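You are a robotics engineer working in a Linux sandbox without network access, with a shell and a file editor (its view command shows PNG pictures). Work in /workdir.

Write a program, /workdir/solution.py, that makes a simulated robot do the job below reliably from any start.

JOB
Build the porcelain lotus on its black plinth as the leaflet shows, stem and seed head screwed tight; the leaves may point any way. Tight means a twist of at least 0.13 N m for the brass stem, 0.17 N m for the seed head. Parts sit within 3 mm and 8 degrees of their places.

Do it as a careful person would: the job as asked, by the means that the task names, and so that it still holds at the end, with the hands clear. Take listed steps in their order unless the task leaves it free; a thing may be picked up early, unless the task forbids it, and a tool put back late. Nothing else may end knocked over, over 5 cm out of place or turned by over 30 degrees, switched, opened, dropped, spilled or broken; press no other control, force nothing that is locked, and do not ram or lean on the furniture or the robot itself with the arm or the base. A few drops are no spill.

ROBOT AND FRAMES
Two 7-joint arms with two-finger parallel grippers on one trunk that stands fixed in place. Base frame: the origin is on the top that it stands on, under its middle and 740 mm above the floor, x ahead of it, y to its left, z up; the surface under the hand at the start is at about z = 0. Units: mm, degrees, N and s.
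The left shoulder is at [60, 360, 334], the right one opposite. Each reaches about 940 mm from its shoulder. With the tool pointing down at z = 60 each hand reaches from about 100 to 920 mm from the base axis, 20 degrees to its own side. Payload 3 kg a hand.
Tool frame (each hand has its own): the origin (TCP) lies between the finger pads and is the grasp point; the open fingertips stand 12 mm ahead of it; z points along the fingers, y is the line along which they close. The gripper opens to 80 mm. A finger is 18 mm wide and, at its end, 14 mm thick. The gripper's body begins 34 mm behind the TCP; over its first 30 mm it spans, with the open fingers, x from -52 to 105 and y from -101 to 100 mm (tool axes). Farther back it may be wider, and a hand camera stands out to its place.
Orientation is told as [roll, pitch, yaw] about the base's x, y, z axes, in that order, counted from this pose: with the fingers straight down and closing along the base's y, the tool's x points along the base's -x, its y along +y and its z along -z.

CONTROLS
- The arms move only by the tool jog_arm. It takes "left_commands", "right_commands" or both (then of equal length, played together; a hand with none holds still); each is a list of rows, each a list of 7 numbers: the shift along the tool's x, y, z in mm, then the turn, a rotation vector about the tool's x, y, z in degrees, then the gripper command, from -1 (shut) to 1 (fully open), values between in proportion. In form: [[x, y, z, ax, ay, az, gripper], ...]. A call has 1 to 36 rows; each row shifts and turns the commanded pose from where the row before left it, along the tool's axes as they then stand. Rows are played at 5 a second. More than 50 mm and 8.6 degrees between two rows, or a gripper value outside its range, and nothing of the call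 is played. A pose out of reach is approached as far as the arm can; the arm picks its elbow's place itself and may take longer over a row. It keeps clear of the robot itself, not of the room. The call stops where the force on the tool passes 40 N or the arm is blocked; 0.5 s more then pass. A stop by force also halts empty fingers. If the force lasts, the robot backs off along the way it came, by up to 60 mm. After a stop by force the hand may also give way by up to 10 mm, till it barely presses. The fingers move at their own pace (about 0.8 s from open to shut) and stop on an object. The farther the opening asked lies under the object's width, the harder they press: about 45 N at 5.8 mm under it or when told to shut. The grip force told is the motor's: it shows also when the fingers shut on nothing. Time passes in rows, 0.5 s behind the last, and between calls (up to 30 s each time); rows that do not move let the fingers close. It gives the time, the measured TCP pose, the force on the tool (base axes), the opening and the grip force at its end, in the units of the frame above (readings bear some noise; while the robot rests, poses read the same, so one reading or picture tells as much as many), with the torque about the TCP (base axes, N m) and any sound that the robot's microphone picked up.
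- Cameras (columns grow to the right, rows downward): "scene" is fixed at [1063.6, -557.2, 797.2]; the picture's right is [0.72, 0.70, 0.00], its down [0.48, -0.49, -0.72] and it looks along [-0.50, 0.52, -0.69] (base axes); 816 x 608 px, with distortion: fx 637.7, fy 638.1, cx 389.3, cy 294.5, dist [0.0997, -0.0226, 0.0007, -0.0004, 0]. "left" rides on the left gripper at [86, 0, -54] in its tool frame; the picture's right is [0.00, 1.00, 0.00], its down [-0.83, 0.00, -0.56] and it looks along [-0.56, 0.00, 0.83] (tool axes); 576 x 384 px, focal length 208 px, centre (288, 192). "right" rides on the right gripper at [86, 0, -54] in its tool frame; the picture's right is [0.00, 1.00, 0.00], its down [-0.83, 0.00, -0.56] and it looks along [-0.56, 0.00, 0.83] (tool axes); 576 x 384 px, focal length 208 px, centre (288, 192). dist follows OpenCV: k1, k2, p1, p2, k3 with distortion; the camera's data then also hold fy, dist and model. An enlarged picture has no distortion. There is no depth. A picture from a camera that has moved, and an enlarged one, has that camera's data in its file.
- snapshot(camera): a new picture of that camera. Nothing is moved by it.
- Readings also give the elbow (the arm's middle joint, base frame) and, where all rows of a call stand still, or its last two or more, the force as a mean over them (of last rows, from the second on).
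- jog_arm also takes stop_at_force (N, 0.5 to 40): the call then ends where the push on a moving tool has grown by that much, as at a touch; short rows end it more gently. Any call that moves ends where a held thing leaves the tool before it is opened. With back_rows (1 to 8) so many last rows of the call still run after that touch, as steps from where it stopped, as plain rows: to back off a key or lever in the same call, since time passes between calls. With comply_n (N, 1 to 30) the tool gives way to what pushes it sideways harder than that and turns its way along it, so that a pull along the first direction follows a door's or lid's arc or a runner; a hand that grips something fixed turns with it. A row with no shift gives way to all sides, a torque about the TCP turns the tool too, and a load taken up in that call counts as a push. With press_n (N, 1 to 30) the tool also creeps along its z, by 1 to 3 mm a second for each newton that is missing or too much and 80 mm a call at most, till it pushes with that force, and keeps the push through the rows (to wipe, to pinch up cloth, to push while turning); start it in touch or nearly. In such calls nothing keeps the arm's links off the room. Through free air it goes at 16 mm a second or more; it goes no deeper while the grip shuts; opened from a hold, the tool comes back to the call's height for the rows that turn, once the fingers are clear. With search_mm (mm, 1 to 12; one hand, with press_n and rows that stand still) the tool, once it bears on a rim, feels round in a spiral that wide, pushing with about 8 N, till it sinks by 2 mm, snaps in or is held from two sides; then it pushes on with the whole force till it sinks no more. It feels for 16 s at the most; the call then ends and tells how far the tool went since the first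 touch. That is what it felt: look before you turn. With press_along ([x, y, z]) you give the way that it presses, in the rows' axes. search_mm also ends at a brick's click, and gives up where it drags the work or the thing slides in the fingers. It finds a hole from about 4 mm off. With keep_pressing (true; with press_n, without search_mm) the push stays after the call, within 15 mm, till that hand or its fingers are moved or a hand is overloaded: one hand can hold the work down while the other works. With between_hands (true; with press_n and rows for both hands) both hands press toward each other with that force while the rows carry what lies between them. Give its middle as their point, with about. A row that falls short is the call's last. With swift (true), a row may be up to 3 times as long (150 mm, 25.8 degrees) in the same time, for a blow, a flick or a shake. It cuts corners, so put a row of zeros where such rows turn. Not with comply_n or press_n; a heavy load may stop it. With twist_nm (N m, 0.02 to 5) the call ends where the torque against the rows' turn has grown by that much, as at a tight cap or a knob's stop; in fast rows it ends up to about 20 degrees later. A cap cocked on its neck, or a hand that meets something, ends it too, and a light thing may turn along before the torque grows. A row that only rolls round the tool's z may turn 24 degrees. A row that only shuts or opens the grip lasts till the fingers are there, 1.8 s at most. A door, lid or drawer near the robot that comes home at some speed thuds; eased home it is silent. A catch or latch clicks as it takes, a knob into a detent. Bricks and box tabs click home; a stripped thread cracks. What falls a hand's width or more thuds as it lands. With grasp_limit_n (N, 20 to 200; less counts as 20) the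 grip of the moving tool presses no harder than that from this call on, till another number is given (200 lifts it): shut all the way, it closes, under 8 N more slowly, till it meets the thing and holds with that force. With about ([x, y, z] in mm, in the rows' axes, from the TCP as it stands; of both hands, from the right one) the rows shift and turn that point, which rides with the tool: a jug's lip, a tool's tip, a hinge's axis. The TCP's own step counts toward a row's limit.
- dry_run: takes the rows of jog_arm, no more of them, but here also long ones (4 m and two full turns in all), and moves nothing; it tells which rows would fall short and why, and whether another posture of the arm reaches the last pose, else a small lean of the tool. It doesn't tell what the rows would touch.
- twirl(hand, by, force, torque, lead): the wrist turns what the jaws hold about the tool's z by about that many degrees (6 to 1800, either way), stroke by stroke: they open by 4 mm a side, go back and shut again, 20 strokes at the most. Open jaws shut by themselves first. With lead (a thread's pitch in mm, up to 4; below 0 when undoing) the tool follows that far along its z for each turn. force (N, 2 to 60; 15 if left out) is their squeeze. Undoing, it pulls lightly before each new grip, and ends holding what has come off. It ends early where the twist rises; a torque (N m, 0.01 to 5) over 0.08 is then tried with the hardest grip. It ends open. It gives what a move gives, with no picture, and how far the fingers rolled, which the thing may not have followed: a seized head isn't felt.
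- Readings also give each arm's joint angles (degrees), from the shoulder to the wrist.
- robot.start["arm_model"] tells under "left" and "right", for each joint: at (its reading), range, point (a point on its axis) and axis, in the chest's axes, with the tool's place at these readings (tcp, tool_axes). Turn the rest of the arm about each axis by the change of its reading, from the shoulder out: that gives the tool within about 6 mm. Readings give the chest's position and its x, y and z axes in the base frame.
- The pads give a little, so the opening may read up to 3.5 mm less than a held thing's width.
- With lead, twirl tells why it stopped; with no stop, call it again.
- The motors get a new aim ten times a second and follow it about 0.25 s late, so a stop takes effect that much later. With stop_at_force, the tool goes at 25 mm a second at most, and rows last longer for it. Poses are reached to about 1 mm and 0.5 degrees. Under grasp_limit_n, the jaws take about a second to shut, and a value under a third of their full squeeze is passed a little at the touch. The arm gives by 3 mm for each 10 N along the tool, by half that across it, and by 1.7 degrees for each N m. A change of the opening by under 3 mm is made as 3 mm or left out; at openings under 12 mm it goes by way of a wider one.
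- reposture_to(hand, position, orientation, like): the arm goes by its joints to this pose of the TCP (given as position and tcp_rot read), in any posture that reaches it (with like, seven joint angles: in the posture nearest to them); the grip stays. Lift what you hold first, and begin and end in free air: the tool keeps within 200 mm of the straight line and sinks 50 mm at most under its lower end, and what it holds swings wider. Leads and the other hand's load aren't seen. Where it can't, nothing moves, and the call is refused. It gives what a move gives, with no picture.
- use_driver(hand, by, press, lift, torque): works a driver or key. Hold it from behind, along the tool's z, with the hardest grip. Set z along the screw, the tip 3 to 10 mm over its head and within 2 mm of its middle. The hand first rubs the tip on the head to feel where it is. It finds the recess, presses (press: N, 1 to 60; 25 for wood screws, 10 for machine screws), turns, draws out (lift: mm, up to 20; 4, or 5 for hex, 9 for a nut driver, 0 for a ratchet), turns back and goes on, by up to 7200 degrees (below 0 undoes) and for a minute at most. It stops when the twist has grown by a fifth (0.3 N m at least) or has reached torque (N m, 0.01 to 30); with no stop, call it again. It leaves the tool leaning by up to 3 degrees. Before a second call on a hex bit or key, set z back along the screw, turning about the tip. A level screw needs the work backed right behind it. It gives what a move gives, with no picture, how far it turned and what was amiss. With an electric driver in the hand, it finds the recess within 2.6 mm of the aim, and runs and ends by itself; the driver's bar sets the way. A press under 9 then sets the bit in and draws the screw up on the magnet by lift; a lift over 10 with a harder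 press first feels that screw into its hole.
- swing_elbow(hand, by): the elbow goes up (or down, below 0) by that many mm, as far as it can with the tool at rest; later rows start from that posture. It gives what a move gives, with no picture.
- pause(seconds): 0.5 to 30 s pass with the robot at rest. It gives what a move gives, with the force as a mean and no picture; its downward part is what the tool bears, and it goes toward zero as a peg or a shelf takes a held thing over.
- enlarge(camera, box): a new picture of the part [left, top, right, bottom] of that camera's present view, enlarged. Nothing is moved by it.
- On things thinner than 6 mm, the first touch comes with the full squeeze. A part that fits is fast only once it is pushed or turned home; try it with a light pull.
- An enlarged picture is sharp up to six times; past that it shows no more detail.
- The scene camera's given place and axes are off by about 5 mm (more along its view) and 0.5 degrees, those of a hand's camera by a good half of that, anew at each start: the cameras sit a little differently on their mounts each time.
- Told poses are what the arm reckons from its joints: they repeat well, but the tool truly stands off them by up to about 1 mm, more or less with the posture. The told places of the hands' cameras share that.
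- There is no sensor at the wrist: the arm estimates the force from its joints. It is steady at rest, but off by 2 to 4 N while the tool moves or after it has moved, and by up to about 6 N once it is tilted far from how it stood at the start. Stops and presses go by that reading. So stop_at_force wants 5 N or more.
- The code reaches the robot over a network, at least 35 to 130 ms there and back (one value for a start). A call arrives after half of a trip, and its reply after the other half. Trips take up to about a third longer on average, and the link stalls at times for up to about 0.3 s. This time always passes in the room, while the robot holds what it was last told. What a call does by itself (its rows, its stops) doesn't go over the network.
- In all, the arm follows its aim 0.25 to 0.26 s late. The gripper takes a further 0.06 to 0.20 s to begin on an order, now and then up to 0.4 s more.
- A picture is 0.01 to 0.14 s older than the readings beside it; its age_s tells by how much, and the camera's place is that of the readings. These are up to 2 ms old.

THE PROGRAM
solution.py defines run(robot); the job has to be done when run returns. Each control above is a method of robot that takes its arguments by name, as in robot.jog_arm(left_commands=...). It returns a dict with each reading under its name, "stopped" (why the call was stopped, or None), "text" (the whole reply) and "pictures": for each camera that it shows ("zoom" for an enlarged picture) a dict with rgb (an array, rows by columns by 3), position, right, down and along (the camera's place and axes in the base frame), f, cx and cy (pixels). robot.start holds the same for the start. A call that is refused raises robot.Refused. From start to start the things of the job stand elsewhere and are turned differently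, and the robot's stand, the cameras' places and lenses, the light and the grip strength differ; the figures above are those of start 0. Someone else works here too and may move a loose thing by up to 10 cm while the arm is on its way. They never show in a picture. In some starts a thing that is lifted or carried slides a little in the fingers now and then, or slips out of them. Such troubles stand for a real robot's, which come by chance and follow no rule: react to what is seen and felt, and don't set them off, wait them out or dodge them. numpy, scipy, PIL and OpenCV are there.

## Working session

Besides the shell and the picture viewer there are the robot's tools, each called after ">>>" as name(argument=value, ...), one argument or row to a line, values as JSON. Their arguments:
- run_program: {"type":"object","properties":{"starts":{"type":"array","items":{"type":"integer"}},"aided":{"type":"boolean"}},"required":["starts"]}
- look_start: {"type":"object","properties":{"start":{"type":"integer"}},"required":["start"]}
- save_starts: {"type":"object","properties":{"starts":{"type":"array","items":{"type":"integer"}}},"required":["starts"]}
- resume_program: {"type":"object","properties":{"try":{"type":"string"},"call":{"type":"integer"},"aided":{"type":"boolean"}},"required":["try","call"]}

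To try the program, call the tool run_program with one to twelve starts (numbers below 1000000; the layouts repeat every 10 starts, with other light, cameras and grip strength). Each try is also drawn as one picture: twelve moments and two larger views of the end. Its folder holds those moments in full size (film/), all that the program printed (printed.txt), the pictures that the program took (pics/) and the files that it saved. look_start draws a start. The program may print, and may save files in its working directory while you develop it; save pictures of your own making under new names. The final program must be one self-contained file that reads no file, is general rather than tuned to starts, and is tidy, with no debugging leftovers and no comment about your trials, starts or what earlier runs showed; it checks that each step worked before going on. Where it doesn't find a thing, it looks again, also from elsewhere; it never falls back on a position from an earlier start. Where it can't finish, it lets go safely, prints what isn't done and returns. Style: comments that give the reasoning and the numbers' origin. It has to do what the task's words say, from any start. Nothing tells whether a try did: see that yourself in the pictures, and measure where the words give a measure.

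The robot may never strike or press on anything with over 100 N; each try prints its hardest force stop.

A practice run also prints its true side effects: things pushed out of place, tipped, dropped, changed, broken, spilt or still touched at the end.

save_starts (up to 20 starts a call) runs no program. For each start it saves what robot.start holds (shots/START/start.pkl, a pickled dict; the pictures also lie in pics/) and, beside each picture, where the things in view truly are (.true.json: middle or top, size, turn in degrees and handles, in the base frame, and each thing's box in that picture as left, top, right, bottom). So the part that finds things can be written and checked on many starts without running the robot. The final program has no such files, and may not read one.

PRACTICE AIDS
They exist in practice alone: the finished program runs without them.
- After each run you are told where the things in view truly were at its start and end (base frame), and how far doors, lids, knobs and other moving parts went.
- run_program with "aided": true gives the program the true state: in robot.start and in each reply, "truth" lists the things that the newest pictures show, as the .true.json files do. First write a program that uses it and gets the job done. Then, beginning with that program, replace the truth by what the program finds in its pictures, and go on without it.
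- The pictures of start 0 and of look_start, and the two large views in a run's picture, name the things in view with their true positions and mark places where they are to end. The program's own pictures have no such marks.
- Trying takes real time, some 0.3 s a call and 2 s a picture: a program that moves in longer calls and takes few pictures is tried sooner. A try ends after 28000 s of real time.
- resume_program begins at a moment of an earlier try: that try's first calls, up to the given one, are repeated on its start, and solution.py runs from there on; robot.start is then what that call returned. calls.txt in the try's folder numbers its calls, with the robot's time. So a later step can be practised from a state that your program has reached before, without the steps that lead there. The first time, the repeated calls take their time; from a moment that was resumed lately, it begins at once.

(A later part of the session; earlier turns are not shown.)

```bash
cd /workdir/work; cat src/job.py
```

```text
# ---------------------------------------------------------------- the job

@dataclass
class Grip:
    height: float           # of the TCP over the part's underside; the fingertips stay off its petals or stalk
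    pitches: tuple          # of the hand against the part's axis, best first
    width: float            # what the jaws read on it
    opening: float          # for the approach
    force: float = 200      # no limit


PUSH = 22       # N on the plinth, which then bears more twist than the pads can give
FIRM = 32       # N; the pads then slip on the stem's foot or the seed head at about twice the twist asked for
# At a pitch of 40 degrees the stem passes the palm, so low parts can be brought near their seats.
GRIPS = {STEM: Grip(155, (0, 40), 8, 30), BEAD: Grip(17.5, (40, 25, 0), 17, 32),
         LARGE_LEAF: Grip(17.5, (40, 25, 0), 17, 32), SMALL_LEAF: Grip(17.5, (40, 25, 0), 17, 32),
         SEPALS: Grip(17.5, (0, 20, 40), 17, 26), WIDEST: Grip(20, (0, 14, -22), 17, 25),
         WIDE: Grip(20.5, (0, 14, -22), 17, 25), NARROW: Grip(22.5, (0, 14, -22), 17, 24),
         SMALLEST: Grip(26, (0, 20, 45), 57, 70, 20),       # too tight for fingers inside: by two opposite tips
         SEED_HEAD: Grip(24, (0, 40, -22), 26, 40, FIRM)}

ORDER = (STEM, BEAD, LARGE_LEAF, BEAD, SMALL_LEAF, BEAD, SEPALS, WIDEST, WIDE, NARROW, SMALLEST, SEED_HEAD)
PETAL_YAWS = {SEPALS: 90, WIDEST: 0, WIDE: 22.5, NARROW: 90, SMALLEST: 0}      # the leaflet's view from above
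DRAG = {SEPALS: 1, WIDEST: 2, WIDE: 3, NARROW: 4, SMALLEST: 5}      # degrees that the seed head takes them along
TURNS, LEAD = {STEM: 4, SEED_HEAD: 6}, 1.25        # from resting on the thread to its stop; M8
FIRST_TURN = 45     # degrees that make a thread catch, so that the part can be let go
TIP_TOP = PLINTH_TOP + STEM_LENGTH
SURE = 0.36         # a part that is there scores 0.45 to 0.9, a wrong guess about 0.25
SHOULDER = TIP_TOP - 13.5       # where the thread ends and the full rod begins
PECKS = [0.75 * np.sqrt(k) * heading(137.5 * k) for k in range(20)]     # a sunflower's spiral, 1.3 mm apart


class Lotus:
    """The work in progress: where the plinth stands and what is on it."""

    def __init__(self, robot):
        self.hands = [Hand(robot, 'right'), Hand(robot, 'left')]
        self.plinth, self.stack = None, []      # the stack lists the parts that sit
        self.mishaps = Setback, robot.Refused

    def other(self, hand):
        return self.hands[hand is self.hands[0]]

    @property
    def level(self):
        """The height at which the next part belongs."""
        return PLINTH_TOP + sum(part.kind.height for part in self.stack)

    def wanted_yaw(self, kind):
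        """The leaves point ahead, which leaves both sides free for a hand to hold the plinth."""
        return 0 if kind in LEAVES else wrap(self.plinth.yaw, 90) + PETAL_YAWS[kind] + DRAG[kind]

    def in_flower(self, points):
        """How many of these points come within 12 mm of the stem or of a part on it."""
        near, z = np.zeros(points.shape[:-1], bool), points[..., 2]
        for part in self.stack:
            kind, base = part.kind, part.place[2]
            radius = kind.size if kind in LEAVES else kind.reach
            middle = self.plinth.place + (kind.reach - radius) * heading(part.yaw)
            within = np.hypot(points[..., 0] - middle[0], points[..., 1] - middle[1]) < radius + 12
            near |= within & (z > base - 12) & (z < base + kind.top + 12)
        return near.sum()

    # ------------------------------------------------ finding

    def fit_plinth(self, view, near):
        """Updates the plinth's pose from a view from the side, where the flower hides little of it."""
        places = near * [1, 1, 0] + grid(steps(33, 3), steps(33, 3), [0])[:, None]
        guesses = [best_pose(PLINTH.shape[::2], [view], places, spins(90, 4), 2.5)]
        if self.plinth:
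            guesses.append((self.plinth.place, self.plinth.axes))
        fits = [Part(PLINTH, *refine(PLINTH.shape, [view], *guess, FLAT, UP, (4, 3, 2, 1.5, 1, 1))) for guess in guesses]
        plinth = max(fits, key=lambda fit: fit.score([view]))
        if plinth.score([view]) > 0.42:     # with one side right it scores 0.35, with two hidden 0.45
            self.plinth = plinth
        return self.plinth is plinth

    def find_plinth(self, hand, survey):
        return any(self.fit_plinth(hand.zoom(spot, 110), spot[0]) for _, spot in survey.spots(PLINTH)[:2])

    def surveys(self, lookout):
        """What both hands see from this lookout."""
        for hand in self.hands:
            hand.to_lookout()
        surveys = {}
        for hand in self.hands:
            hand.to_lookout(lookout)
            surveys[hand] = hand.survey()
        return surveys

    def find(self, kind):
        """Such a part, the hand on its side, and that hand's survey."""
        for lookout in LOOKOUTS:
            surveys = self.surveys(lookout)
            if lookout is LOOKOUTS[0] or self.plinth is None:
                any(self.find_plinth(*pair) for pair in surveys.items())
            if self.plinth is None:
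                continue
            spots = [(merit, spot, hand) for hand in self.hands for merit, spot in surveys[hand].spots(kind)
                     if (spot.mean(0) - self.plinth.place)[1] * hand.side > -20
                     and not self.on_flower(spot[0], surveys[hand].view.eye)]
            if kind in PETAL_YAWS:          # having slipped out, it may lie on the flower
                across = self.plinth.at(self.level + 22) + [[0, -45, 0], [0, 45, 0]]
                spots.append((0, across, self.hands[LOOKOUTS.index(lookout) % 2]))
            for _, spot, hand in sorted(spots, key=lambda found: -found[0]):
                self.other(hand).to_lookout()
                views = hand.stereo(spot, kind.reach + 22 - 0.5 * kind.size * (kind in LEAVES) + 16 * (kind is STEM))
                score, part = recognise(kind, views, spot, surveys[hand].table)
                if score > SURE and (np.hypot(*(part.place - self.plinth.place)[:2]) > 12 or part.place[2] > self.level):
                    surveys[hand].note_edges(views, part)
                    return hand, part, surveys[hand]
        raise Setback(f'no {kind.name} is to be seen')

    def on_flower(self, spot, eye):
        """Whether the line of sight to this spot passes the parts that are on the stem."""
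        sight = np.linspace(spot, eye, 60)
        sight = sight[sight[:, 2] < self.level]
        return len(self.stack) > 1 and np.hypot(*(sight - self.plinth.place)[:, :2].T).min() < 30

    # ------------------------------------------------ picking up

    def grasps(self, part):
        """TCP poses that hold the part so that it can go on the stem, each with a cost."""
        grip, kind = GRIPS[part.kind], part.kind
        facing = np.degrees(np.arctan2(*-part.axes[1::-1, 2]))      # the yaw at which its top is toward the camera
        if kind is SEED_HEAD and part.tilt > 135:       # only to set it aside
            return [(0, part.at(10.5), attitude(yaw, 45)) for yaw in range(0, 360, 10)]
        if kind in (BEAD, SEED_HEAD) and part.tilt > 60:
            # The seed head is taken aslant, so that the hand clears the petals once it is upright. Along
            # a board's edge or close to the robot, only a grip that serves to set it aside may be left.
            ways = [(0, 0, 0), (0, 180, 0)] if kind is BEAD else [(0, 0, 68 - part.tilt), (0, 180, 40)]
            ways += [(250 + pitch, way, pitch) for way, pitch in [(0, 45), (180, 45), *product((90, 270), (0, 25, 45))]]
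            along = {0: 22 if kind is SEED_HEAD else kind.top / 2, 90: kind.top / 2}
            return [(cost, part.at(along[way % 180]) + max(4.5, pitch / 6) * UP, attitude(facing + way, pitch))
                    for cost, way, pitch in ways]       # raised, so that the fingertips stay off the table
        if kind is STEM and part.tilt > 60:
            R = righting(-heading(facing), part.axes[:, 2]) @ attitude(facing)
            return [(abs(length - 95), part.at(length) - 4 * R[:, 2], R) for length in (95, 80, 110)]
        yaws = (part.yaw + steps(30, 10) if kind in LEAVES else           # the blade lies under the hand
                part.yaw + np.arange(30, 360, 60) if kind is SMALLEST else np.arange(0, 360, 10))
        return [(100 * rank + 0.6 * abs(yaw - part.yaw) * (kind in LEAVES),
                 part.at(grip.height + 0.1 * abs(pitch) * (kind in PETAL_YAWS)),
                 righting(UP, part.axes[:, 2]) @ attitude(yaw, pitch))
                for rank, pitch in enumerate(grip.pitches) for yaw in yaws]

    def choose_grasp(self, hand, part, survey, avoid):
        """The grasp in reach whose way in and out is the clearest, with the wrist well inside its
        range. Near the flower that way may have to pass outward of it. The costs are weighed so
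        that 100 is worth going to the next best pitch; `avoid` lists the grasps that have failed."""
        points, choices = hand_points(GRIPS[part.kind].opening), []
        radial = (part.at(part.kind.height) - self.plinth.place) * [1, 1, 0]
        distance = np.linalg.norm(radial)
        outs = [0 * UP] + [way * radial / distance for way in (55, 110) if self.stack and 12 < distance < 190]
        for (cost, p, R), out in product(self.grasps(part), outs):
            back, lifts = -60 * R[:, 2], out + np.outer([14, 70, 130], UP)
            body = p + np.array([0 * UP, back / 3, back, back + out, *lifts])[:, None] + points @ R.T
            yaw, lean = hand.split(R)
            bearing = np.degrees(np.arctan2(*(p - hand.shoulder)[1::-1]))
            wrists = hand.wrists(np.vstack([p, np.linspace(p + back + out, aloft(p + back + out), 5)]), R)
            spans = np.linalg.norm(wrists - hand.shoulder, axis=1)
            cost += 100 * max(abs(yaw - bearing + 45 * hand.side) - 140, 0)            # joint 7: 164 either way
            cost += 100 * max(spans.max() - 680, 0) + 3 * max(235 - spans.min(), 0)    # stretched at 720, folded at 212
            cost += 20 * max(150 - np.linalg.norm(wrists - self.plinth.at(190), axis=1).min(), 0) * bool(self.stack)
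            cost += 30 * max(105 - survey.from_leaflet(wrists).min(), 0)               # the forearm's end is that bulky
            cost += 3 * survey.crowding(body[:5], part).sum() + 0.2 * abs(yaw - 0.8 * lean[1] * hand.side)
            cost += 50 * self.in_flower(body) + 200 * self.in_flower(part.points + lifts[:, None]) + np.linalg.norm(out)
            cost += 300 * sum(abs(wrap(yaw - tried)) < 25 and np.linalg.norm(p - where) < 30 for where, tried in avoid)
            choices.append((cost, p, R, out))
        for _, p, R, out in sorted(choices, key=lambda choice: choice[0])[:60]:
            before = p - 60 * R[:, 2]
            if hand.reaches((aloft(before + out), R), (before + out, R), (p, R), (aloft(p + out), R)):
                return p, R, out
        raise Setback(f'the {part.kind.name} is out of reach')

    def line_up(self, hand, part, survey, avoid):
        """Brings the open hand before the part and looks again: someone may have moved it meanwhile."""
        hand.opening, tried = GRIPS[part.kind].opening, list(avoid)
        for _ in range(3):
            hand.rise()
            p, R, out = self.choose_grasp(hand, part, survey, tried)
            avoid.append((p, hand.split(R)[0]))
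            hand.come_down(p - 60 * R[:, 2], R, out)
            view = hand.zoom(part.points, 10)
            seen = from_near_by(view, part)
            if seen.score([view]) < SURE:
                break
            if seen.axes[:, 2] @ part.axes[:, 2] < 0 and part.kind is BEAD:
                seen = seen.reversed()
            if seen.axes[:, 2] @ part.axes[:, 2] > np.cos(np.radians(6)):
                turned = righting(part.axes[:, 2], seen.axes[:, 2])
                return seen, seen.place + turned @ (p - part.place), turned @ R
            part = seen
        raise Setback(f'the {part.kind.name} is no longer where it was')

    def pick_up(self, hand, part, survey, avoid):
        """The last 35 mm are felt for, and the opening tells whether the jaws have the part."""
        kind, grip = part.kind, GRIPS[part.kind]
        seen, p, R = self.line_up(hand, part, survey, avoid)
        hand.move((p - 35 * R[:, 2], R))
        if not (hand.go((p - 3 * R[:, 2], R), stop_at_force=10) and hand.settle(p, R)):
            if kind is not STEM or seen.tilt < 60 or np.linalg.norm(hand.p - p) > BOARD + 4:
                hand.go((p - 60 * R[:, 2], R), step=20)
                raise Setback(f'something is in the way to the {kind.name}')
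            seen.place = seen.place + (hand.p - p) @ R[:, 2] * R[:, 2]      # the fingertips have met what the rod lies on

        hand.grip(0, grasp_limit_n=grip.force)
        if kind in BOWLS:       # nearly shut, the fingers reach deeper into it and get more of the hub
            hand.grip(hand.width + 3.5)
            hand.go((hand.p + (grip.height - 17) * R[:, 2], R), stop_at_force=6)
            hand.grip(0)
        if abs(hand.width - grip.width) > 4:
            hand.let_go()
            raise Setback(f'the jaws did not close on the {kind.name}')
        if kind is BEAD and seen.axes[:, 2] @ R[:, 0] < -0.5:
            seen = seen.reversed()
        hand.held, hand.source = seen.seen_from(hand.p, hand.R), (hand.p, hand.R, hand.outward)
        hand.held.place[1] -= hand.held.at(-hand.held.place @ hand.held.axes[:, 2])[1]      # the jaws centre it
        hand.move((hand.p + 14 * UP, hand.R), step=10)
        hand.rise()
        if abs(hand.held.axes[1, 2]) > 0.7 or abs(hand.pitch_needed) > 100:
            avoid.clear()       # it will lie differently
            self.set_aside(hand, seen, survey)
            raise Setback(f'the {kind.name} lay awkwardly')

    def put_back(self, hand):
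        """Sets the held part down where it came from; the stem, whose peg is hard to meet, on the plinth."""
        p, R, out = hand.source
        if hand.held.kind is STEM:
            R = self.threading_axes(hand)
            p = self.plinth.at(PLINTH_TOP - 5) + [0, 33 * hand.side, 0] - R @ hand.held.place
        hand.rise()
        hand.come_down(p + (14 if out.any() else 35) * UP, R, out)
        for _ in range(3):
            if hand.go((p, R), stop_at_force=7) or 'blocked' not in hand.reply['stopped']:
                break
        hand.let_go()

    def set_aside(self, hand, part, survey):
        """Lays a part down in the open, where it can be gripped as it has to go on. The hand
        cannot turn it right over, so what was upside down is laid on its side."""
        places = grid(np.arange(460, 581, 20), hand.side * np.arange(240, 381, 20), [BOARD + 3])
        crowding = survey.crowding(places[:, None] + grid(steps(54, 6), steps(54, 6), [0]), part)
        hand.source = places[crowding.argmin()], hand.source[1] @ turn([0, 1, 0], -70 * (part.tilt > 135)), 0 * UP
        self.put_back(hand)
< truncated lines 247-294 >
...k('the top of the stem is not to be seen')

    def feel_foot(self, hand):
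        """Touches the stud beside the foot's hole, which tells how far the stem hangs from the hand."""
        p, R = hand.p, hand.R
        hand.move((p + 6.5 * R[:, 1], R))
        if not hand.go((hand.p - 22 * UP, R), stop_at_force=7):
            hand.held.place = hand.held.at(STUD_TOP - hand.held.moved(hand.p, hand.R).place[2])
        hand.move((hand.p + 8 * UP, R), (p * [1, 1, 0] + (hand.p[2] + 8) * UP, R))

    def lowest_base(self, hand):
        """How low the held part can be brought: onto its seat, unless the stem's tip meets the
        hand or the hand meets the parts below before that."""
        kind = hand.held.kind
        if kind in TURNS:
            return self.level + TURNS[kind] * LEAD - 0.5 * (kind is SEED_HEAD)
        body = (hand_points(hand.width) - hand.held.place) @ hand.held.axes
        radius, below = np.hypot(body[:, 0], body[:, 1]), self.stack[-1].kind
        tops = self.level + (below.top - below.height) * (below is not STEM)
        outside, overhead = body[radius > kind.size, 2].min(), body[radius < 6, 2].min(initial=TIP_TOP)
        return max(self.level, tops + 4 - outside, TIP_TOP + 4 - overhead)

    def peck(self, hand, p, R, ledge, spread):
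        """Lowers the held part, whose underside is at z = 0 for the TCP place p, past this ledge. Where
        it catches there, it is lifted and tried again in a spiral. Gives the p at which it went by."""
        lowest, above = self.lowest_base(hand), ledge + 4
        for offset in PECKS:
            tried = p + spread * offset
            hand.settle(tried + above * UP, R)
            arrived = hand.go((tried + (lowest - 3 * (hand.held.kind in TURNS)) * UP, R), stop_at_force=7)
            base = hand.p[2] - p[2]
            if arrived or base < max((ledge + lowest) / 2, ledge - 7):
                return tried
            above = base + 3
            hand.move((hand.p + 3 * UP, R))
            if hand.held.kind is STEM:      # each touch swings it a little between the pads
                p, R = self.aim(hand)

    def thread(self, hand):
        """Brings the held part down over the stud or the stem. These take it only from about 1 mm
        off, and the stem's shoulder from half that."""
        kind = hand.held.kind
        top = TIP_TOP if self.stack else STUD_TOP
        for _ in range(3):
            self.approach(hand, top)
            if kind is STEM:
                self.feel_foot(hand)
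            p, R = self.aim(hand)
            passed = self.peck(hand, p, R, top, 1)
            if passed is not None and kind not in TURNS and hand.p[2] - p[2] > SHOULDER - 2.5:
                passed = self.peck(hand, passed, R, SHOULDER, 0.45)
            if passed is not None:
                return
            hand.move((hand.p * [1, 1, 0] + (p[2] + top + 12) * UP, R), step=10)
        raise Setback(f'the {kind.name} does not go on')

    def put_on(self, hand, part, survey, avoid):
        """A loose part slides the rest of its way down the stem; a threaded one is turned till it holds."""
        kind = part.kind
        self.pick_up(hand, part, survey, avoid)
        self.thread(hand)
        if kind in TURNS:
            self.plinth.place = hand.held.moved(hand.p, hand.R).place * [1, 1, 0]
            hand.swivel(self.plinth.place, FIRST_TURN, FIRST_TURN * LEAD / 360)
        hand.let_go(5 if kind in BOWLS else 8)

    def side_view(self, hand, wanted):
        """A view of the plinth and the stem, in which heights show against the plinth."""
        R = turn([1, 0, 0], -30 * hand.side) @ attitude(0, 20)
        hand.opening = 80.0
        hand.move((self.plinth.place + [-20, 230 * hand.side, 370] - R @ hand.lens_place, R))
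        return hand.zoom(np.vstack([self.plinth.points, wanted.points, self.plinth.at(TIP_TOP + 25)]), 12)

    def on_stem(self, hand, kind):
        """The pose of such a part on the stem, at its level or above, if this hand sees it there."""
        self.other(hand).to_lookout()
        view = self.side_view(hand, Part(kind, self.plinth.at(self.level), np.eye(3)))
        if not self.fit_plinth(view, self.plinth.place):
            any(self.find_plinth(*pair) for pair in self.surveys(LOOKOUTS[0]).items())
            raise Setback('the plinth is no longer where it was')
        heights = np.arange(self.level - 6, self.level + 14 if kind in TURNS else TIP_TOP, 1.5)
        places = self.plinth.place + grid(steps(1, 1), [0], heights)[:, None]
        pose = best_pose(kind.shape[::2], [view], places, spins(kind.period, 4), 1.2)
        pose = refine(kind.shape, [view], *pose, np.eye(3)[::2], UP if kind.period else ())
        if kind in PETAL_YAWS:          # the leaves' weight tilts the loose rings by 4 degrees
            pose = refine(kind.shape, [view], *pose, np.eye(3)[::2], np.eye(3))
        if Part(kind, *pose).score([view]) > SURE:
            return Part(kind, *pose)

    def inspect(self, first, kind):
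        """What one hand does not see on the stem, the other may."""
        for hand in (first, self.other(first)):
            try:
                part = self.on_stem(hand, kind)
                if part:
                    return part
            except self.mishaps as mishap:
                print(mishap)

    def turn_ring(self, hand, ring, degrees):
        """Turns a seated ring clockwise. The smallest is taken by two tips. The stem keeps the hand
        from the others' hubs, so the fingers go down on both sides of one petal and take it along."""
        kind, grip = ring.kind, GRIPS[ring.kind]
        yaw = 75 * hand.side + wrap(ring.yaw - 75 * hand.side, kind.period)
        if kind is SMALLEST:
            hand.opening = grip.opening
            hand.come_down(ring.at(grip.height + 25), attitude(yaw - 90 * hand.side))
            hand.move((ring.at(grip.height), hand.R), stop_at_force=8)
            hand.grip(0, grasp_limit_n=grip.force)
            hand.roll(degrees)
            hand.let_go()
            return
        R = attitude(yaw, 22 * (kind is SEPALS))        # so low down, the camera has to lean away from the stem
        tip, play = ring.at(kind.top) + (kind.reach - 4) * heading(yaw), np.sign(degrees) * 80 / kind.reach     # 1.4 mm
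        hand.opening = np.radians(kind.period) * kind.reach - 18        # from notch to notch, less a finger
        hand.come_down(tip + 18 * UP, R)
        hand.go((tip - UP, R), stop_at_force=6)
        hand.move((hand.p + UP, R))
        hand.swivel(ring.place, degrees + play)
        hand.swivel(ring.place, -play)
        hand.rise()

    def true_up(self, hand):
        """Sees to it that the topmost ring is turned as in the leaflet, which shows best from above."""
        kind = self.stack[-1].kind
        for _ in range(4):
            near = self.plinth.at(self.level - kind.height)
            hand.opening = 80.0
            hand.move(hand.camera_at(self.plinth.at(TRAVEL + 125), 34))
            view = hand.zoom(near + kind.top * UP, kind.reach + 10)
            places = near + grid(steps(6, 1.5), steps(6, 1.5), [0])[:, None]
            pose = best_pose(kind.shape, [view], places, spins(kind.period, 3), 1.2)
            ring = Part(kind, *refine(kind.shape, [view], *pose, FLAT, UP))
            error = wrap(ring.yaw - self.wanted_yaw(kind), kind.period)
            if ring.score([view]) < SURE or abs(error) < 4:
                return
            self.turn_ring(hand, ring, error)
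        print(f'The {kind.name} may be left turned by {error:.0f} degrees')

    # ------------------------------------------------ screwing

    def hold_plinth(self, hand):
        """The plinth is loose and would turn along. Both fingertips press on it, far apart, with the
        hand lying low under the other one: near the middle, or as near as the petals let the camera."""
        hand.opening, known = 68.0, self.plinth.place
        hand.move((self.plinth.at(210) + 150 * heading(90 * hand.side), attitude(90 * hand.side, 69)))
        if not self.fit_plinth(hand.zoom(self.plinth.points, 25), known):
            raise Setback('the plinth is no longer where it was')
        if np.linalg.norm(self.plinth.place - known) < 9:       # within what this view can tell
            self.plinth.place = known
        yaw, near = 80 * hand.side + wrap(self.plinth.yaw - 80 * hand.side, 90), 55 if self.stack else 28
        way_in = (150, 170), (95, 80), (near, 49)       # distance from the stem and height: under the petals
        hand.move(*[(self.plinth.at(z) + r * heading(yaw), attitude(yaw, 69)) for r, z in way_in])
        hand.outward = 58 * heading(yaw) + 90 * UP      # back the same way, clear of the leaves
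        hand.go((hand.p - 14 * UP, hand.R), step=1.4, stop_at_force=8)
        self.keep_pressing(hand, hand.reply)

    def keep_pressing(self, hand, reply):
        """Takes up the push on the plinth unless this reply shows it: an overload ends it."""
        for _ in range(4):
            if reply[hand.name + '_force'][2] > 0.7 * PUSH:
                return
            hand.play([[0] * 6] * 6, press_n=PUSH, press_along=[float(v) for v in -UP @ hand.R], keep_pressing=True)
            reply = hand.reply
        raise Setback('the plinth cannot be held')

    def stroke(self, hand, part, degrees, sink):
        """Grips the part from above, turns it, and looks where it then stands."""
        grip, R = GRIPS[part.kind], attitude(135 - 85 * hand.side)      # 270 degrees from joint 7's other end
        hand.settle(part.at(grip.height), R)
        self.keep_pressing(self.other(hand), hand.reply)
        hand.grip(0, grasp_limit_n=FIRM)
        if abs(hand.width - grip.width) > 4:
            raise Setback(f'the jaws did not close on the {part.kind.name}')
        hand.roll(degrees, sink)
        hand.grip(grip.width + 14)
        hand.roll(-degrees)
        return hand.look_at(Part(part.kind, part.at(-sink), part.axes))

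    def screw(self, hand, kind, height):
        """Screws the part down by this height, and then tight."""
        helper, grip, R = self.other(hand), GRIPS[kind], attitude(135 - 85 * hand.side)
        self.hold_plinth(helper)
        part = Part(kind, self.plinth.at(self.level + height), np.eye(3))
        hand.opening = grip.width + 30
        hand.move((aloft(part.place) + 10 * UP, R))
        hand.move((part.at(grip.height), R), stop_at_force=10)
        part = hand.look_at(part)
        degrees = 360 * height / LEAD + 25      # the pads lose a little on each stroke
        count = int(np.ceil(degrees / 270))
        for _ in range(count):
            part = self.stroke(hand, part, degrees / count, height / count)
        if kind is STEM:
            hand.rise()
            self.tighten_foot(hand, part.place * [1, 1, 0], helper.split(helper.R)[0] + 180 * hand.side + 12)
        else:
            self.tighten_head(hand, part)
            hand.rise()
        self.release_plinth(helper)

    def release_plinth(self, hand):
        hand.move((hand.p + 12 * UP, hand.R))
        hand.let_go()

    def tighten_foot(self, hand, post, yaw):
        """The pads slip on the 8 mm rod at about the twist asked for; on the 24 mm foot they give more."""
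        R = attitude(yaw, 68)
        p, back = post + (PLINTH_TOP + 16) * UP + 6.5 * heading(yaw), 45 * heading(yaw)
        hand.opening = 36.0
        hand.move((aloft(p + 2.7 * back), R), (p + back + 40 * UP, R), (p + back, R))
        hand.move((p + back / 20, R), stop_at_force=12)
        for _ in range(3):
            hand.settle(p, R)
            self.keep_pressing(self.other(hand), hand.reply)
            hand.grip(0, grasp_limit_n=FIRM)
            if abs(hand.width - 24) > 4:
                raise Setback("the jaws did not close on the stem's foot")
            hand.swivel(post, 24)
            hand.grip(36)
        hand.move((p, R), (p + back, R), (p + back + 40 * UP, R), (aloft(p + 2.7 * back), R))

    def tighten_head(self, hand, head):
        """The wrist's torque is too rough a gauge. The head is tight, and the stem with it, once the
        seeds hardly follow while the pads slip round it. A stroke is shorter than the 51 degrees from
        seed to seed, so that they tell the turn, and so that the slipping does not drag the plinth."""
        for _ in range(30):
            before, head = head, self.stroke(hand, head, 40, 0)
            if wrap(before.yaw - head.yaw - 20, SEED_HEAD.period) + 20 < 8:
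                return
        raise Setback('the seed head does not come tight')

    # ------------------------------------------------ the whole

    def add(self, kind):
        """Puts the next part on. After each attempt, what is seen on the stem decides how to go on."""
        hand, part, avoid = self.hands[0], None, []
        for _ in range(8):
            done = kind not in TURNS
            try:
                if part is None:
                    hand, loose, survey = self.find(kind)
                    if self.stack and self.stack[-1].kind in PETAL_YAWS and loose.place[2] < self.level - 40:
                        self.true_up(hand)      # only now, as a part that slips out may turn it
                    self.put_on(hand, loose, survey, avoid)
                elif kind not in TURNS:     # it hangs on the stem
                    self.put_on(hand, part, self.surveys(LOOKOUTS[0])[hand], avoid)
                if kind in TURNS:
                    height = part.place[2] - self.level + 0.5 if part else (TURNS[kind] - FIRST_TURN / 360) * LEAD
                    self.screw(hand, kind, max(height, 0))
                    done = True
            except self.mishaps as mishap:
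                print(mishap)
                self.clear_hands()
            if self.plinth is None:
                break
            part = self.inspect(hand, kind)
            if done and part and abs(part.place[2] - self.level) < (2.5 if kind in TURNS else 4):
                self.stack.append(part)
                return
        raise Setback(f'the {kind.name} could not be brought to its place')

    def clear_hands(self):
        """Puts down what is held and takes both hands out of the way, whatever happens meanwhile."""
        for hand in 3 * self.hands:
            try:
                if hand.held:
                    self.put_back(hand)
                elif hand.reply[hand.name + '_force'][2] > 0.5 * PUSH:
                    self.release_plinth(hand)
                if hand.p[2] < TRAVEL - 5:
                    hand.let_go()
                hand.to_lookout()
            except self.mishaps as mishap:
                print(mishap)

    def build(self):
        for hand in self.hands:
            hand.calibrate()
        for kind in ORDER:
            self.add(kind)


def run(robot):
    lotus = Lotus(robot)
    try:
        lotus.build()
    except lotus.mishaps as reason:
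        print('Stopped:', reason)
        print('Not done:', ', '.join(kind.name for kind in ORDER[len(lotus.stack):]))
    lotus.clear_hands()
```

```bash
cd /workdir/work; sed -n 243,297p src/job.py; cat src/hand.py
```

```text
        places = grid(np.arange(460, 581, 20), hand.side * np.arange(240, 381, 20), [BOARD + 3])
        crowding = survey.crowding(places[:, None] + grid(steps(54, 6), steps(54, 6), [0]), part)
        hand.source = places[crowding.argmin()], hand.source[1] @ turn([0, 1, 0], -70 * (part.tilt > 135)), 0 * UP
        self.put_back(hand)

    # ------------------------------------------------ threading

    def threading_axes(self, hand):
        """Tool axes that hold the part upright and turned as it is to sit. A leaning hand comes from its own side."""
        kind = hand.held.kind
        yaw = 0.8 * hand.pitch_needed * hand.side + FIRST_TURN / 2 * (kind in TURNS)
        if kind in LEAVES or kind in PETAL_YAWS:
            yaw += wrap(self.wanted_yaw(kind) - hand.held.moved(0, hand.upright(yaw)).yaw, kind.period)
        return hand.upright(yaw)

    def aim(self, hand):
        """The tool pose that would stand the held part, as it sits now, on the table under the post."""
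        hand.look_in_hand()
        R = self.threading_axes(hand)
        return self.plinth.place - R @ hand.held.place, R

    def sight_post(self, hand):
        """The foot of the upright through the stud or the stem's tip, as this hand sees it."""
        shape, base = (TIP, PLINTH_TOP * UP) if self.stack else (STUD, 0 * UP)
        view = hand.zoom(self.plinth.place + base + shape[0, 2] * UP, 22)
        places = self.plinth.place + base + grid(steps(8, 0.8), steps(8, 0.8), [0])
        place, axes = refine(shape, [view], *best_pose(shape, [view], places, LEVEL, 0.7), FLAT, reaches=(1, 1, 0.6, 0.4))
        if scores(shape, [view], place[None], LEVEL, 0.3)[0] > SURE:
            return place - base

    def approach(self, hand, top):
        """Looks at the post from 60 mm aside, where the held part does not hide it, then hovers over it."""
        for lookout in LOOKOUTS:
            R = self.threading_axes(hand)
            yaw, stem = hand.split(R)[0], hand.held.kind is STEM
            across = stem and hand.pitch_needed > 60        # then the rod runs under the camera
            aside = self.plinth.place + 60 * heading(yaw + 40 * across)
            steep = attitude(yaw, np.clip(hand.pitch_needed, 0, 40))
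            over = top + 12 + 12 * stem                     # the stem may have slid a long way
            hand.move((aloft(aside), steep), (aside + over * UP - R @ hand.held.place, steep), step=35)
            post = self.sight_post(hand)
            if post is not None:
                self.plinth.place = post
                p, R = self.aim(hand)
                hand.move((p + (top + 12) * UP, R))
                return
            hand.rise()         # the plinth may have been moved
            hand.move((np.array([500, 330 * hand.side, TRAVEL + 60]), steep))
            self.other(hand).to_lookout(lookout)
            self.find_plinth(self.other(hand), self.other(hand).survey())
            self.other(hand).to_lookout()
        raise Setback('the top of the stem is not to be seen')

    def feel_foot(self, hand):
        """Touches the stud beside the foot's hole, which tells how far the stem hangs from the hand."""


# ---------------------------------------------------------------- a hand with its camera

class Setback(Exception):
    """A step did not work."""


class OutOfReach(Setback):
    """A straight move ran into the arm's own limits."""


def hand_points(opening):
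    """Points that fill the hand (tool frame), from boxes measured on its pictures."""
    w = opening / 2
    boxes = [((-9, 9), (w, w + 14), (-10, 9)), ((-9, 9), (w + 4, w + 28), (-35, -10)),      # finger
             ((-18, 18), (0, 101), (-107, -35)), ((-52, -18), (0, 17), (-81, -44)),         # palm, box on its back
             ((-40, 40), (0, 40), (-200, -107)), ((80, 108), (0, 13), (-80, -50))]          # wrist, camera
    stalk = np.linspace([29, 0, -88], [80, 0, -67], 20)
    half = np.vstack([stalk] + [grid(*[np.linspace(a, b, int((b - a) / 6) + 2) for a, b in box]) for box in boxes])
    return np.vstack([half, half * [1, -1, 1]])


TRAVEL = 255.0      # TCP height that carries any part over the stem's tip (211) and the stem over any part
LOOKOUTS = [(500, 330, 470, 22), (400, 330, 430, 34), (600, 330, 380, 16), (480, 520, 400, 22), (480, 150, 400, 22)]


def aloft(point):
    return point + max(TRAVEL - point[2], 0) * UP


class Hand(Arm):
    """A lookout is a camera place (x, y on the hand's own side, z) and the hand's pitch. The
    first one shows that whole side of the table and is out of the other hand's way."""

    def __init__(self, robot, name):
        super().__init__(robot, name)
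        self.mount = np.zeros(6)
        self.held = self.source = None      # the part in the tool's frame; the grasp that picked it up
        self.outward = np.zeros(3)          # the way out from under the flower
        told = View(robot.start['pictures'][name], self.mount)
        self.lens_place, self.lens_axes = self.R.T @ (told.eye - self.p), self.R.T @ told.axes
        self.f, self.centre = told.f, told.centre

    def play(self, rows, **options):
        complete = super().play(rows, **options)
        if self.held and (self.width < 3 or 'left the tool' in (self.reply['stopped'] or '')):
            kind, self.held = self.held.kind, None
            raise Setback(f'the {kind.name} slipped out')
        return complete

    def move(self, *poses, **options):
        """As go, but it has to arrive. After a press, or with the arm folded up, a call may end short."""
        for _ in range(3):
            if not self.go(*poses, **options) and 'force' in self.reply['stopped']:
                break
            if np.linalg.norm(self.p - poses[-1][0]) < 4:
                return
            if not self.reply['stopped']:
                poses = poses[-1:]
        if 'out of reach' in self.reply['text']:
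            raise OutOfReach(f'the {self.name} arm is at its limits')
        raise Setback(f'the {self.name} hand did not get through: {self.reply["stopped"]}')

    def escape(self, *poses, **options):
        """As move, on the way up and out. An arm that is too folded up for that goes by its joints."""
        try:
            self.move(*poses, **options)
        except OutOfReach:
            if self.p[2] < 110:     # it may sink by 50 mm on the way, and parts stand up to 53 mm high
                raise
            self.unwind()

    def unwind(self):
        """To the first lookout, in a posture like the one that the arm was handed over in."""
        x, y, z, pitch = LOOKOUTS[0]
        place = self.camera_at(np.array([x, y * self.side, z]), pitch)[0]
        self.read(self.robot.reposture_to(hand=self.name, position=place.tolist(), orientation=[0, pitch, 0],
                                          like=self.easy_joints))

    def camera_at(self, place, pitch):
        R = attitude(0, pitch)
        return place - R @ self.lens_place, R

    def to_lookout(self, lookout=LOOKOUTS[0]):
        x, y, z, pitch = lookout
        pose = self.camera_at(np.array([x, y * self.side, z]), pitch)
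        if np.linalg.norm(pose[0] - self.p) > 5:
            self.opening = 80.0
            self.escape(pose)
        if lookout is LOOKOUTS[0] and abs(self.joints[2]) > 45:     # the elbow has strayed; the forearm would sweep low
            self.unwind()

    def picture(self, box=None):
        """The camera's picture, whole or enlarged. Its told place gives the tool's pose anew."""
        time.sleep(0.4)         # the arm still creeps when a move returns
        if box is None:
            picture = self.robot.snapshot(camera=self.name)['pictures'][self.name]
        else:
            picture = self.robot.enlarge(camera=self.name, box=[int(v) for v in box])['pictures']['zoom']
        self.R = np.column_stack([picture['right'], picture['down'], picture['along']]) @ self.lens_axes.T
        self.p = picture['position'] - self.R @ self.lens_place
        return picture

    def calibrate(self):
        """The camera sits a few mm off its told place, which is more than a bore forgives."""
        for lookout in LOOKOUTS:
            self.to_lookout(lookout)
            self.mount, score = mount_error(self.picture([144, 192, 432, 384]), self.p, self.R, self.opening)
            if score > 0.6:
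                return
        raise Setback(f'the {self.name} camera does not show its fingers')

    def survey(self):
        return Survey(View(self.picture(), self.mount))

    def zoom(self, points, margin):
        """An enlarged view of these points and so many mm around them."""
        around = np.reshape(points, (-1, 1, 3)) + margin * np.vstack([np.eye(3), -np.eye(3)])
        q = ((around.reshape(-1, 3) - self.p) @ self.R - self.lens_place) @ self.lens_axes - self.mount[:3]
        pixels = self.centre + self.f * q[:, :2] / np.maximum(q[:, 2:], 1)
        low, high = pixels.min(0), pixels.max(0)
        half = np.clip(np.ceil(max((high - low) / [6, 4])), 16, 96) * np.array([3, 2])      # from 1 to 6 times
        middle = np.clip(np.round((low + high) / 2), half, [576, 384] - half)
        return View(self.picture([*(middle - half), *(middle + half)]), self.mount)

    def stereo(self, points, margin):
        """Two views from 140 mm apart, with the fingers at travelling height. The arm cannot fold
        to bring the camera nearer than x = 340, nor stretch it more than 620 mm from the shoulder."""
        x, y, z = points.mean(0)
        views, pitch = [], np.interp(x, [290, 390], [45, 20])
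        for dy in (70, -70) if self.p[1] > y else (-70, 70):
            ahead = self.shoulder[0] + np.sqrt(620 ** 2 - min(abs(y + dy - self.shoulder[1]), 550) ** 2)
            self.move(self.camera_at(np.array([np.clip(x - 50, 340, ahead), y + dy, max(TRAVEL + 95, z + 210)]), pitch))
            views.append(self.zoom(points, margin))
        return views

    def come_down(self, p, R, outward=np.zeros(3)):
        """From travelling height to this pose, straight down at `outward` from it and then inward."""
        self.move((aloft(p + outward), R))
        self.outward = outward
        self.move((p + outward, R), (p, R), step=25)

    def rise(self):
        """Up to travelling height."""
        clear, self.outward = self.p + self.outward, np.zeros(3)
        if self.p[2] < TRAVEL - 5:
            self.escape((clear, self.R), (aloft(clear), self.R))

    def let_go(self, gap=8):
        """Opens by this much and draws back along the fingers."""
        self.held = None
        self.grip(self.width + gap)
        self.escape((self.p - 40 * self.R[:, 2], self.R), step=25)
        self.rise()

    def swivel(self, centre, degrees, advance=0.0):
        """Turns clockwise (from above) about the upright through centre, sinking by advance."""
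        fractions = np.linspace(0, 1, int(abs(degrees) / 7.5) + 2)[1:]
        return self.go(*[(centre + turn(UP, -f * degrees) @ (self.p - centre) - f * advance * UP,
                          turn(UP, -f * degrees) @ self.R) for f in fractions])

    def look_in_hand(self):
        """Finds how the held part sits now: it may have slid or turned between the pads."""
        kind = self.held.kind
        shown = Part(LEAF_HUB if kind in LEAVES else kind, self.held.place, self.held.axes)     # the palm hides the blade
        view = self.zoom(shown.moved(self.p, self.R).points, 8)
        was = shown.moved(self.p, self.R)
        score, part = stem_in_hand(view, was, self.p, self.R) if kind is STEM else part_in_hand(view, was, self.R)
        if score < 0.75 * SURE:        # the hand hides some of it
            raise Setback(f'the {kind.name} cannot be made out in the hand')
        self.held = Part(kind, part.place, part.axes).seen_from(self.p, self.R)

    def look_at(self, near):
        """The stem or the seed head between the open fingers. The stem's thread would mislead the
        fit from here, so it is left out, and the stem's height is taken as given."""
        kind, view = ROD if near.kind is STEM else near.kind, self.zoom(near.points, 8)
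        places = near.place + grid(steps(9, 1), steps(9, 1), [0])[:, None]
        place, axes = best_pose(kind.shape[::2], [view], places, spins(kind.period, 4), 1.2)
        part = Part(kind, *refine(kind.shape, [view], place, axes, *((FLAT, ()) if kind is ROD else (np.eye(3), UP))))
        if part.score([view]) < SURE:
            raise Setback(f'the {kind.name} is no longer where it was')
        return Part(near.kind, part.place, part.axes)

    @property
    def pitch_needed(self):
        """The hand's pitch at which the held part stands upright."""
        return np.degrees(np.arctan2(self.held.axes[0, 2], -self.held.axes[2, 2]))

    def upright(self, yaw):
        """Tool axes near this yaw that hold the part upright."""
        axis = self.held.axes[:, 2]
        if axis[2] < -np.cos(np.radians(1.5)):      # within what the fit can tell
            return attitude(yaw)
        R = attitude(yaw, self.pitch_needed)
        return righting(R @ axis, UP) @ R
```

```bash
cd /workdir/work; cat src/motion.py src/vision.py
```

```text
"""Builds the porcelain lotus on its plinth, with the two hand cameras as its only eyes.

Each part goes through the same steps: it is found by its colour in a survey of the table, its
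outline is fitted in two enlarged views, the hand on its side picks it up, looks how it sits in the
fingers and threads it on, and a view from the side tells whether it reached its seat. The stem and
the seed head are then screwed down while the other hand holds the plinth. Whatever goes wrong on
the way is a Setback: the hands are cleared, and the part is looked for anew.

Lengths are in mm and angles in degrees; places and axes are in the base frame unless stated.
"""
import time
from dataclasses import dataclass
from itertools import product

import numpy as np
import cv2
from scipy.spatial.transform import Rotation

UP = np.array([0.0, 0.0, 1.0])
DOWNWARD = np.diag([-1.0, 1.0, -1.0])       # the tool's axes at roll = pitch = yaw = 0


def turn(axis, degrees):
    return Rotation.from_rotvec(np.radians(degrees) * np.asarray(axis, float)).as_matrix()


def heading(degrees):
    """The level unit vector at this angle from the base's x."""
    return np.array([np.cos(np.radians(degrees)), np.sin(np.radians(degrees)), 0.0])


def wrap(angle, period=360.0):
    return (angle + period / 2) % period - period / 2


def righting(a, b):
    """The least rotation that turns direction a into direction b."""
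    axis = np.cross(a, b)
    return turn(axis / (np.linalg.norm(axis) + 1e-12), np.degrees(np.arctan2(np.linalg.norm(axis), a @ b)))


def attitude(yaw, pitch=0.0):
    """Tool axes. With pitch > 0 the hand comes in from heading(yaw), camera on top."""
    return turn(UP, yaw) @ turn([0, 1, 0], pitch) @ DOWNWARD


class Arm:
    """Turns poses in the base frame into the rows that the robot takes, and keeps its last readings."""

    def __init__(self, robot, name):
        self.robot, self.name = robot, name
        self.side = 1 if name == 'left' else -1
        self.shoulder = np.array([60, 360 * self.side, 334])
        self.opening = 80.0
        self.read(robot.start)
        self.easy_joints = self.joints

    def read(self, reply):
        self.reply = reply
        self.p = np.array(reply[self.name + '_position'], float)
        self.R = Rotation.from_euler('xyz', reply[self.name + '_tcp_rot'], degrees=True).as_matrix() @ DOWNWARD
        self.width, self.joints = reply[self.name + '_width'], list(reply[self.name + '_joint angles'])

    def wrists(self, places, R):
        """The wrist's centre lies 207 mm behind the TCP and 88 mm from the tool's axis, toward the shoulder."""
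        behind = places - 207 * R[:, 2]
        across = (self.shoulder - behind) @ R[:, :2] @ R[:, :2].T
        return behind + 88 * across / np.linalg.norm(across, axis=-1, keepdims=True)

    def commands(self, rows):
        """Adds the gripper command, which runs from -1 to 1 over the 80 mm of opening."""
        return {self.name + '_commands': [[float(v) for v in (*row, self.opening / 40 - 1)] for row in rows]}

    def play(self, rows, **options):
        """Plays rows of shift and turn; tells whether all of them ran."""
        for i in range(0, len(rows), 36):
            self.read(self.robot.jog_arm(**self.commands(rows[i:i + 36]), **options))
            if self.reply['stopped']:
                return False
        return True

    def split(self, R):
        """Yaw and lean of the tool. The yaw is counted within the last joint's range, whose
        middle lies about 75 degrees toward the other arm."""
        x, y, z, w = Rotation.from_matrix(R @ DOWNWARD).as_quat()
        middle = -75 * self.side
        yaw = middle + wrap(2 * np.degrees(np.arctan2(z, w)) - middle)
        return yaw, Rotation.from_matrix(turn(UP, -yaw) @ R @ DOWNWARD).as_rotvec(degrees=True)

    def rows(self, poses, step, swing):
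        """Straight lines through the poses (position, axes), at most `step` mm and `swing` degrees a row."""
        rows, p, R = [], self.p, self.R
        for goal_p, goal_R in poses:
            start, (yaw0, lean0), (yaw1, lean1) = p, self.split(R), self.split(goal_R)
            veer = abs(np.cross(lean0, lean1)[2]) * np.pi / 360     # a lean that changes its way adds to the yaw
            angle = np.hypot(abs(yaw1 - yaw0) + veer, np.linalg.norm(lean1 - lean0))
            count = int(max(np.linalg.norm(goal_p - start) / step, angle / swing)) + 1
            for f in np.arange(1, count + 1) / count:
                next_p = start + f * (goal_p - start)
                next_R = turn(UP, yaw0 + f * (yaw1 - yaw0)) @ turn(lean0 + f * (lean1 - lean0), 1) @ DOWNWARD
                rows.append([*(R.T @ (next_p - p)), *Rotation.from_matrix(R.T @ next_R).as_rotvec(degrees=True)])
                p, R = next_p, next_R
        return rows

    def go(self, *poses, step=45.0, **options):
        """A row may be 50 mm and 8.6 degrees at most."""
        return self.play(self.rows(poses, step, 8), **options)

    def reaches(self, *poses):
        return 'every row is in reach' in self.robot.dry_run(**self.commands(self.rows(poses, 120, 24)))['text']

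    def settle(self, p, R):
        """A long move ends about 1 mm off; short ones take most of that away."""
        for _ in range(3):
            if not self.go((p, R)):
                return False
            if np.linalg.norm(self.p - p) < 0.45:
                break
        return True

    def grip(self, opening, **options):
        self.opening = float(np.clip(opening, 0, 80))
        self.play([[0] * 6], **options)

    def roll(self, degrees, advance=0.0):
        """Turns about the tool's z (clockwise from above) while advancing along it; 24 degrees a row at most."""
        count = int(abs(degrees) / 23.5) + 1
        return self.play([[0, 0, advance / count, 0, 0, degrees / count]] * count)


# ---------------------------------------------------------------- pictures and edge fitting

class View:
    """One picture of a hand camera, its told place corrected by the camera's mount error."""

    def __init__(self, picture, mount):
        axes = np.column_stack([picture['right'], picture['down'], picture['along']])
        self.eye = np.array(picture['position'], float) + axes @ mount[:3]
        self.axes = axes @ turn(mount[3:], 1)
        self.f, self.centre = picture['f'], np.array([picture['cx'], picture['cy']]) - 0.5
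        self.rgb = np.float32(picture['rgb'])
        self.even = cv2.GaussianBlur(self.rgb, (0, 0), 1.0) / (np.median(self.rgb) + 30)
        self.fields = {}

    def project(self, points):
        q = (points - self.eye) @ self.axes
        return self.centre + self.f * q[..., :2] / np.maximum(q[..., 2:], 1.0)

    def onto(self, pixels, z):
        """Where the rays through these pixels meet the height z."""
        flat = (np.asarray(pixels, float) - self.centre) / self.f
        rays = flat @ self.axes[:, :2].T + self.axes[:, 2]
        return self.eye + rays * (np.asarray(z, float) - self.eye[2])[..., None] / rays[..., 2:]

    def pixels_per_mm(self, point):
        return self.f / max((point - self.eye) @ self.axes[:, 2], 1.0)

    def inside(self, pixels):
        return np.all((pixels > 1) & (pixels < np.array(self.rgb.shape[1::-1]) - 2), axis=-1)

    def sample(self, image, pixels):
        flat = np.float32(pixels).reshape(-1, pixels.shape[-2], 2)
        values = cv2.remap(image, flat, None, cv2.INTER_LINEAR, borderMode=cv2.BORDER_REPLICATE)
        return values.reshape(pixels.shape[:-1] + image.shape[2:])

    def edge_field(self, blur):
        """Products of the colour gradient (xx, xy, yy), scaled so that a step reads the same
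        at any blur."""
        if blur not in self.fields:
            soft = cv2.GaussianBlur(self.even, (0, 0), blur)
            gx, gy = (cv2.Sobel(soft, cv2.CV_32F, *d) * np.hypot(blur, 1.5) / 3.2 for d in ((1, 0), (0, 1)))
            self.fields[blur] = np.dstack([(a * b).sum(2) for a, b in ((gx, gx), (gx, gy), (gy, gy))])
        return self.fields[blur]


# A shape is an array with one row for each edge point: place, tangent, the normals of the two
# faces that meet there, and a radius. A row with a radius lies on the part's axis and stands
# for the outline of a cylinder, which depends on where it is seen from.

def curve(points, face_a=0.0, face_b=0.0, radius=0.0):
    rows = np.zeros((len(points), 13))
    tangents = np.gradient(points, axis=0)
    rows[:, :3], rows[:, 3:6] = points, tangents / np.linalg.norm(tangents, axis=1, keepdims=True)
    rows[:, 6:9], rows[:, 9:12], rows[:, 12] = face_a, face_b, radius
    return rows


def line(a, b, count, *more):
    return curve(np.linspace(a, b, count + 2, dtype=float)[1:-1], *more)


def circle(radius, z, cap=1, side=0, count=24, x=0.0, y=0.0):
    """A rim, seen if its cap (facing up, or down for -1) or its side is."""
    angles = np.arange(-1, count + 1) * 2 * np.pi / count
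    out = np.column_stack([np.cos(angles), np.sin(angles), 0 * angles])
    return curve(out * radius + [x, y, z], cap * UP, side * out + cap * UP * (side == 0))[1:-1]


def flanks(radius, low, high, count):
    return np.vstack([line(low * UP, high * UP, count, 0, 0, r) for r in (radius, -radius)])


def trace(shape, view, places, turns):
    """Pixels, unit normals and visibility of the shape's points, for many poses at once."""
    sight = np.einsum('nji,nj->ni', turns, view.eye - places)[:, None] - shape[:, :3]
    across = np.stack([-sight[..., 1], sight[..., 0], 0 * sight[..., 0]], -1)
    local = shape[:, :3] + shape[:, 12:] * across / (np.linalg.norm(across, axis=-1, keepdims=True) + 1e-9)
    points = places[:, None] + local @ turns.transpose(0, 2, 1)
    pixels = view.project(points)
    along = view.project(points + shape[:, 3:6] @ turns.transpose(0, 2, 1)) - pixels
    normals = along[..., ::-1] * [1, -1] / (np.linalg.norm(along, axis=-1, keepdims=True) + 1e-9)
    facing = np.maximum((sight * shape[:, 6:9]).sum(-1), (sight * shape[:, 9:12]).sum(-1)) >= 0
    return pixels, normals, facing


def scores(shape, views, places, turns, slack):
    """For each pose, the share of its edge points that have an edge within about `slack` mm."""
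    total = 0.0
    for view in views:
        pixels, n, facing = trace(shape, view, places, turns)
        blur = round(max(0.6 * slack * view.pixels_per_mm(places[0]), 1.0))
        xx, xy, yy = np.moveaxis(view.sample(view.edge_field(blur), pixels), -1, 0)
        across = xx * n[..., 0] ** 2 + 2 * xy * n[..., 0] * n[..., 1] + yy * n[..., 1] ** 2
        step = np.sqrt(np.maximum(across - 2 * (xx + yy - across), 0))     # only edges that run our way
        total += (step / (step + 0.12) * facing * view.inside(pixels)).sum(1) / facing.sum(1)
    return total / len(views)


def nearest_edges(view, pixels, normals, reach):
    """Offset along each normal (pixels) to the best edge within reach, and its weight."""
    offsets = np.arange(-np.ceil(reach) - 2, np.ceil(reach) + 3)
    strips = view.sample(view.even, pixels[:, None] + offsets[:, None] * normals[:, None])
    slope = np.linalg.norm(strips[:, 2:] - strips[:, :-2], axis=2)
    before, middle, after = slope[:, :-2], slope[:, 1:-1], slope[:, 2:]
    merit = middle * ((middle >= before) & (middle >= after)) * np.exp(-(offsets[2:-2] / reach) ** 2)
    best = np.arange(len(pixels)), merit.argmax(1)
    peak = 0.5 * (after - before)[best] / ((2 * middle - before - after)[best] + 1e-6)
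    return offsets[2:-2][best[1]] + np.clip(peak, -0.5, 0.5), (merit[best] / (merit[best] + 0.08)) ** 2


def descend(traces, count, stiffness, reaches):
    """Robust Gauss-Newton fit of `count` parameters to the nearest edges. traces(x) gives, for
    rows x of parameters, (view, pixels per mm, pixels, normals, visibility) of each view."""
    x = np.zeros(count)
    for reach in reaches:
        matrix, vector = np.diag(stiffness * np.ones(count)), -stiffness * x
        for view, scale, pixels, normals, facing in traces(x + np.vstack([0 * x, 0.1 * np.eye(count)])):
            offsets, weights = nearest_edges(view, pixels[0], normals[0], max(reach * scale, 2.0))
            offsets = offsets / scale
            weights *= facing[0] * view.inside(pixels[0]) / (1 + (2.5 * offsets / reach) ** 2)
            slopes = ((pixels[1:] - pixels[0]) * normals[0]).sum(-1) / (0.1 * scale)
            matrix, vector = matrix + (slopes * weights) @ slopes.T, vector + slopes @ (weights * offsets)
        x = x + np.linalg.solve(matrix, vector)
    return x


def refine(shape, views, place, axes, shifts, spins=(), reaches=(2, 2, 1.5, 1, 1, 0.6, 0.6)):
    """Fits a pose, letting it shift along `shifts` and turn about `spins` (base frame)."""
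    shifts, spins = np.reshape(shifts, (-1, 3)), np.reshape(spins, (-1, 3))

    def poses(x):
        return place + x[:, :len(shifts)] @ shifts, turn(x[:, len(shifts):] @ spins, 1) @ axes

    def traces(x):
        return [(view, view.pixels_per_mm(place), *trace(shape, view, *poses(x))) for view in views]

    places, turns = poses(descend(traces, len(shifts) + len(spins), 1e-3, reaches)[None])
    return places[0], turns[0]


def pad_edges(opening):
    """Edges of the black finger pads (tool frame) that a hand camera sees: the tip, the two
    seams with the white finger, and the far lower edge."""
    edges = [([8.75, 2, 8.5], [8.75, 8.7, 8.5], 8), ([8.75, 9.75, 7.5], [8.75, 9.75, -7], 12),
             ([6.7, 7.45, -8], [-7.7, 7.45, -8], 10), ([-8.75, 2, -6.75], [-8.75, 6.4, -6.75], 6)]
    return np.vstack([line(*((np.array([a, b]) + [0, opening / 2, 0]) * [1, side, 1]), count)
                      for a, b, count in edges for side in (1, -1)])


def mount_error(picture, tool_place, tool_axes, opening):
    """How far the camera truly sits from its told place (shift, turn; its own axes), from where
    its picture shows the pads. Only the roll of the turn can be told from them."""
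    view, shape = View(picture, np.zeros(6)), pad_edges(opening)
    shifts = grid(steps(9, 1), steps(9, 1), steps(15, 1.5)) @ view.axes.T
    place, axes = best_pose(shape, [view], tool_place + shifts, tool_axes[None], 0.9)
    place, axes = refine(shape, [view], place, axes, np.eye(3), view.axes[:, 2], (1.5, 1, 1, 0.5, 0.5))
    back = tool_axes @ axes.T
    eye = tool_place + back @ (view.eye - place)
    error = np.r_[(eye - view.eye) @ view.axes, Rotation.from_matrix(back).as_rotvec(degrees=True) @ view.axes]
    return error, scores(shape, [view], place[None], axes[None], 0.2)[0]
```

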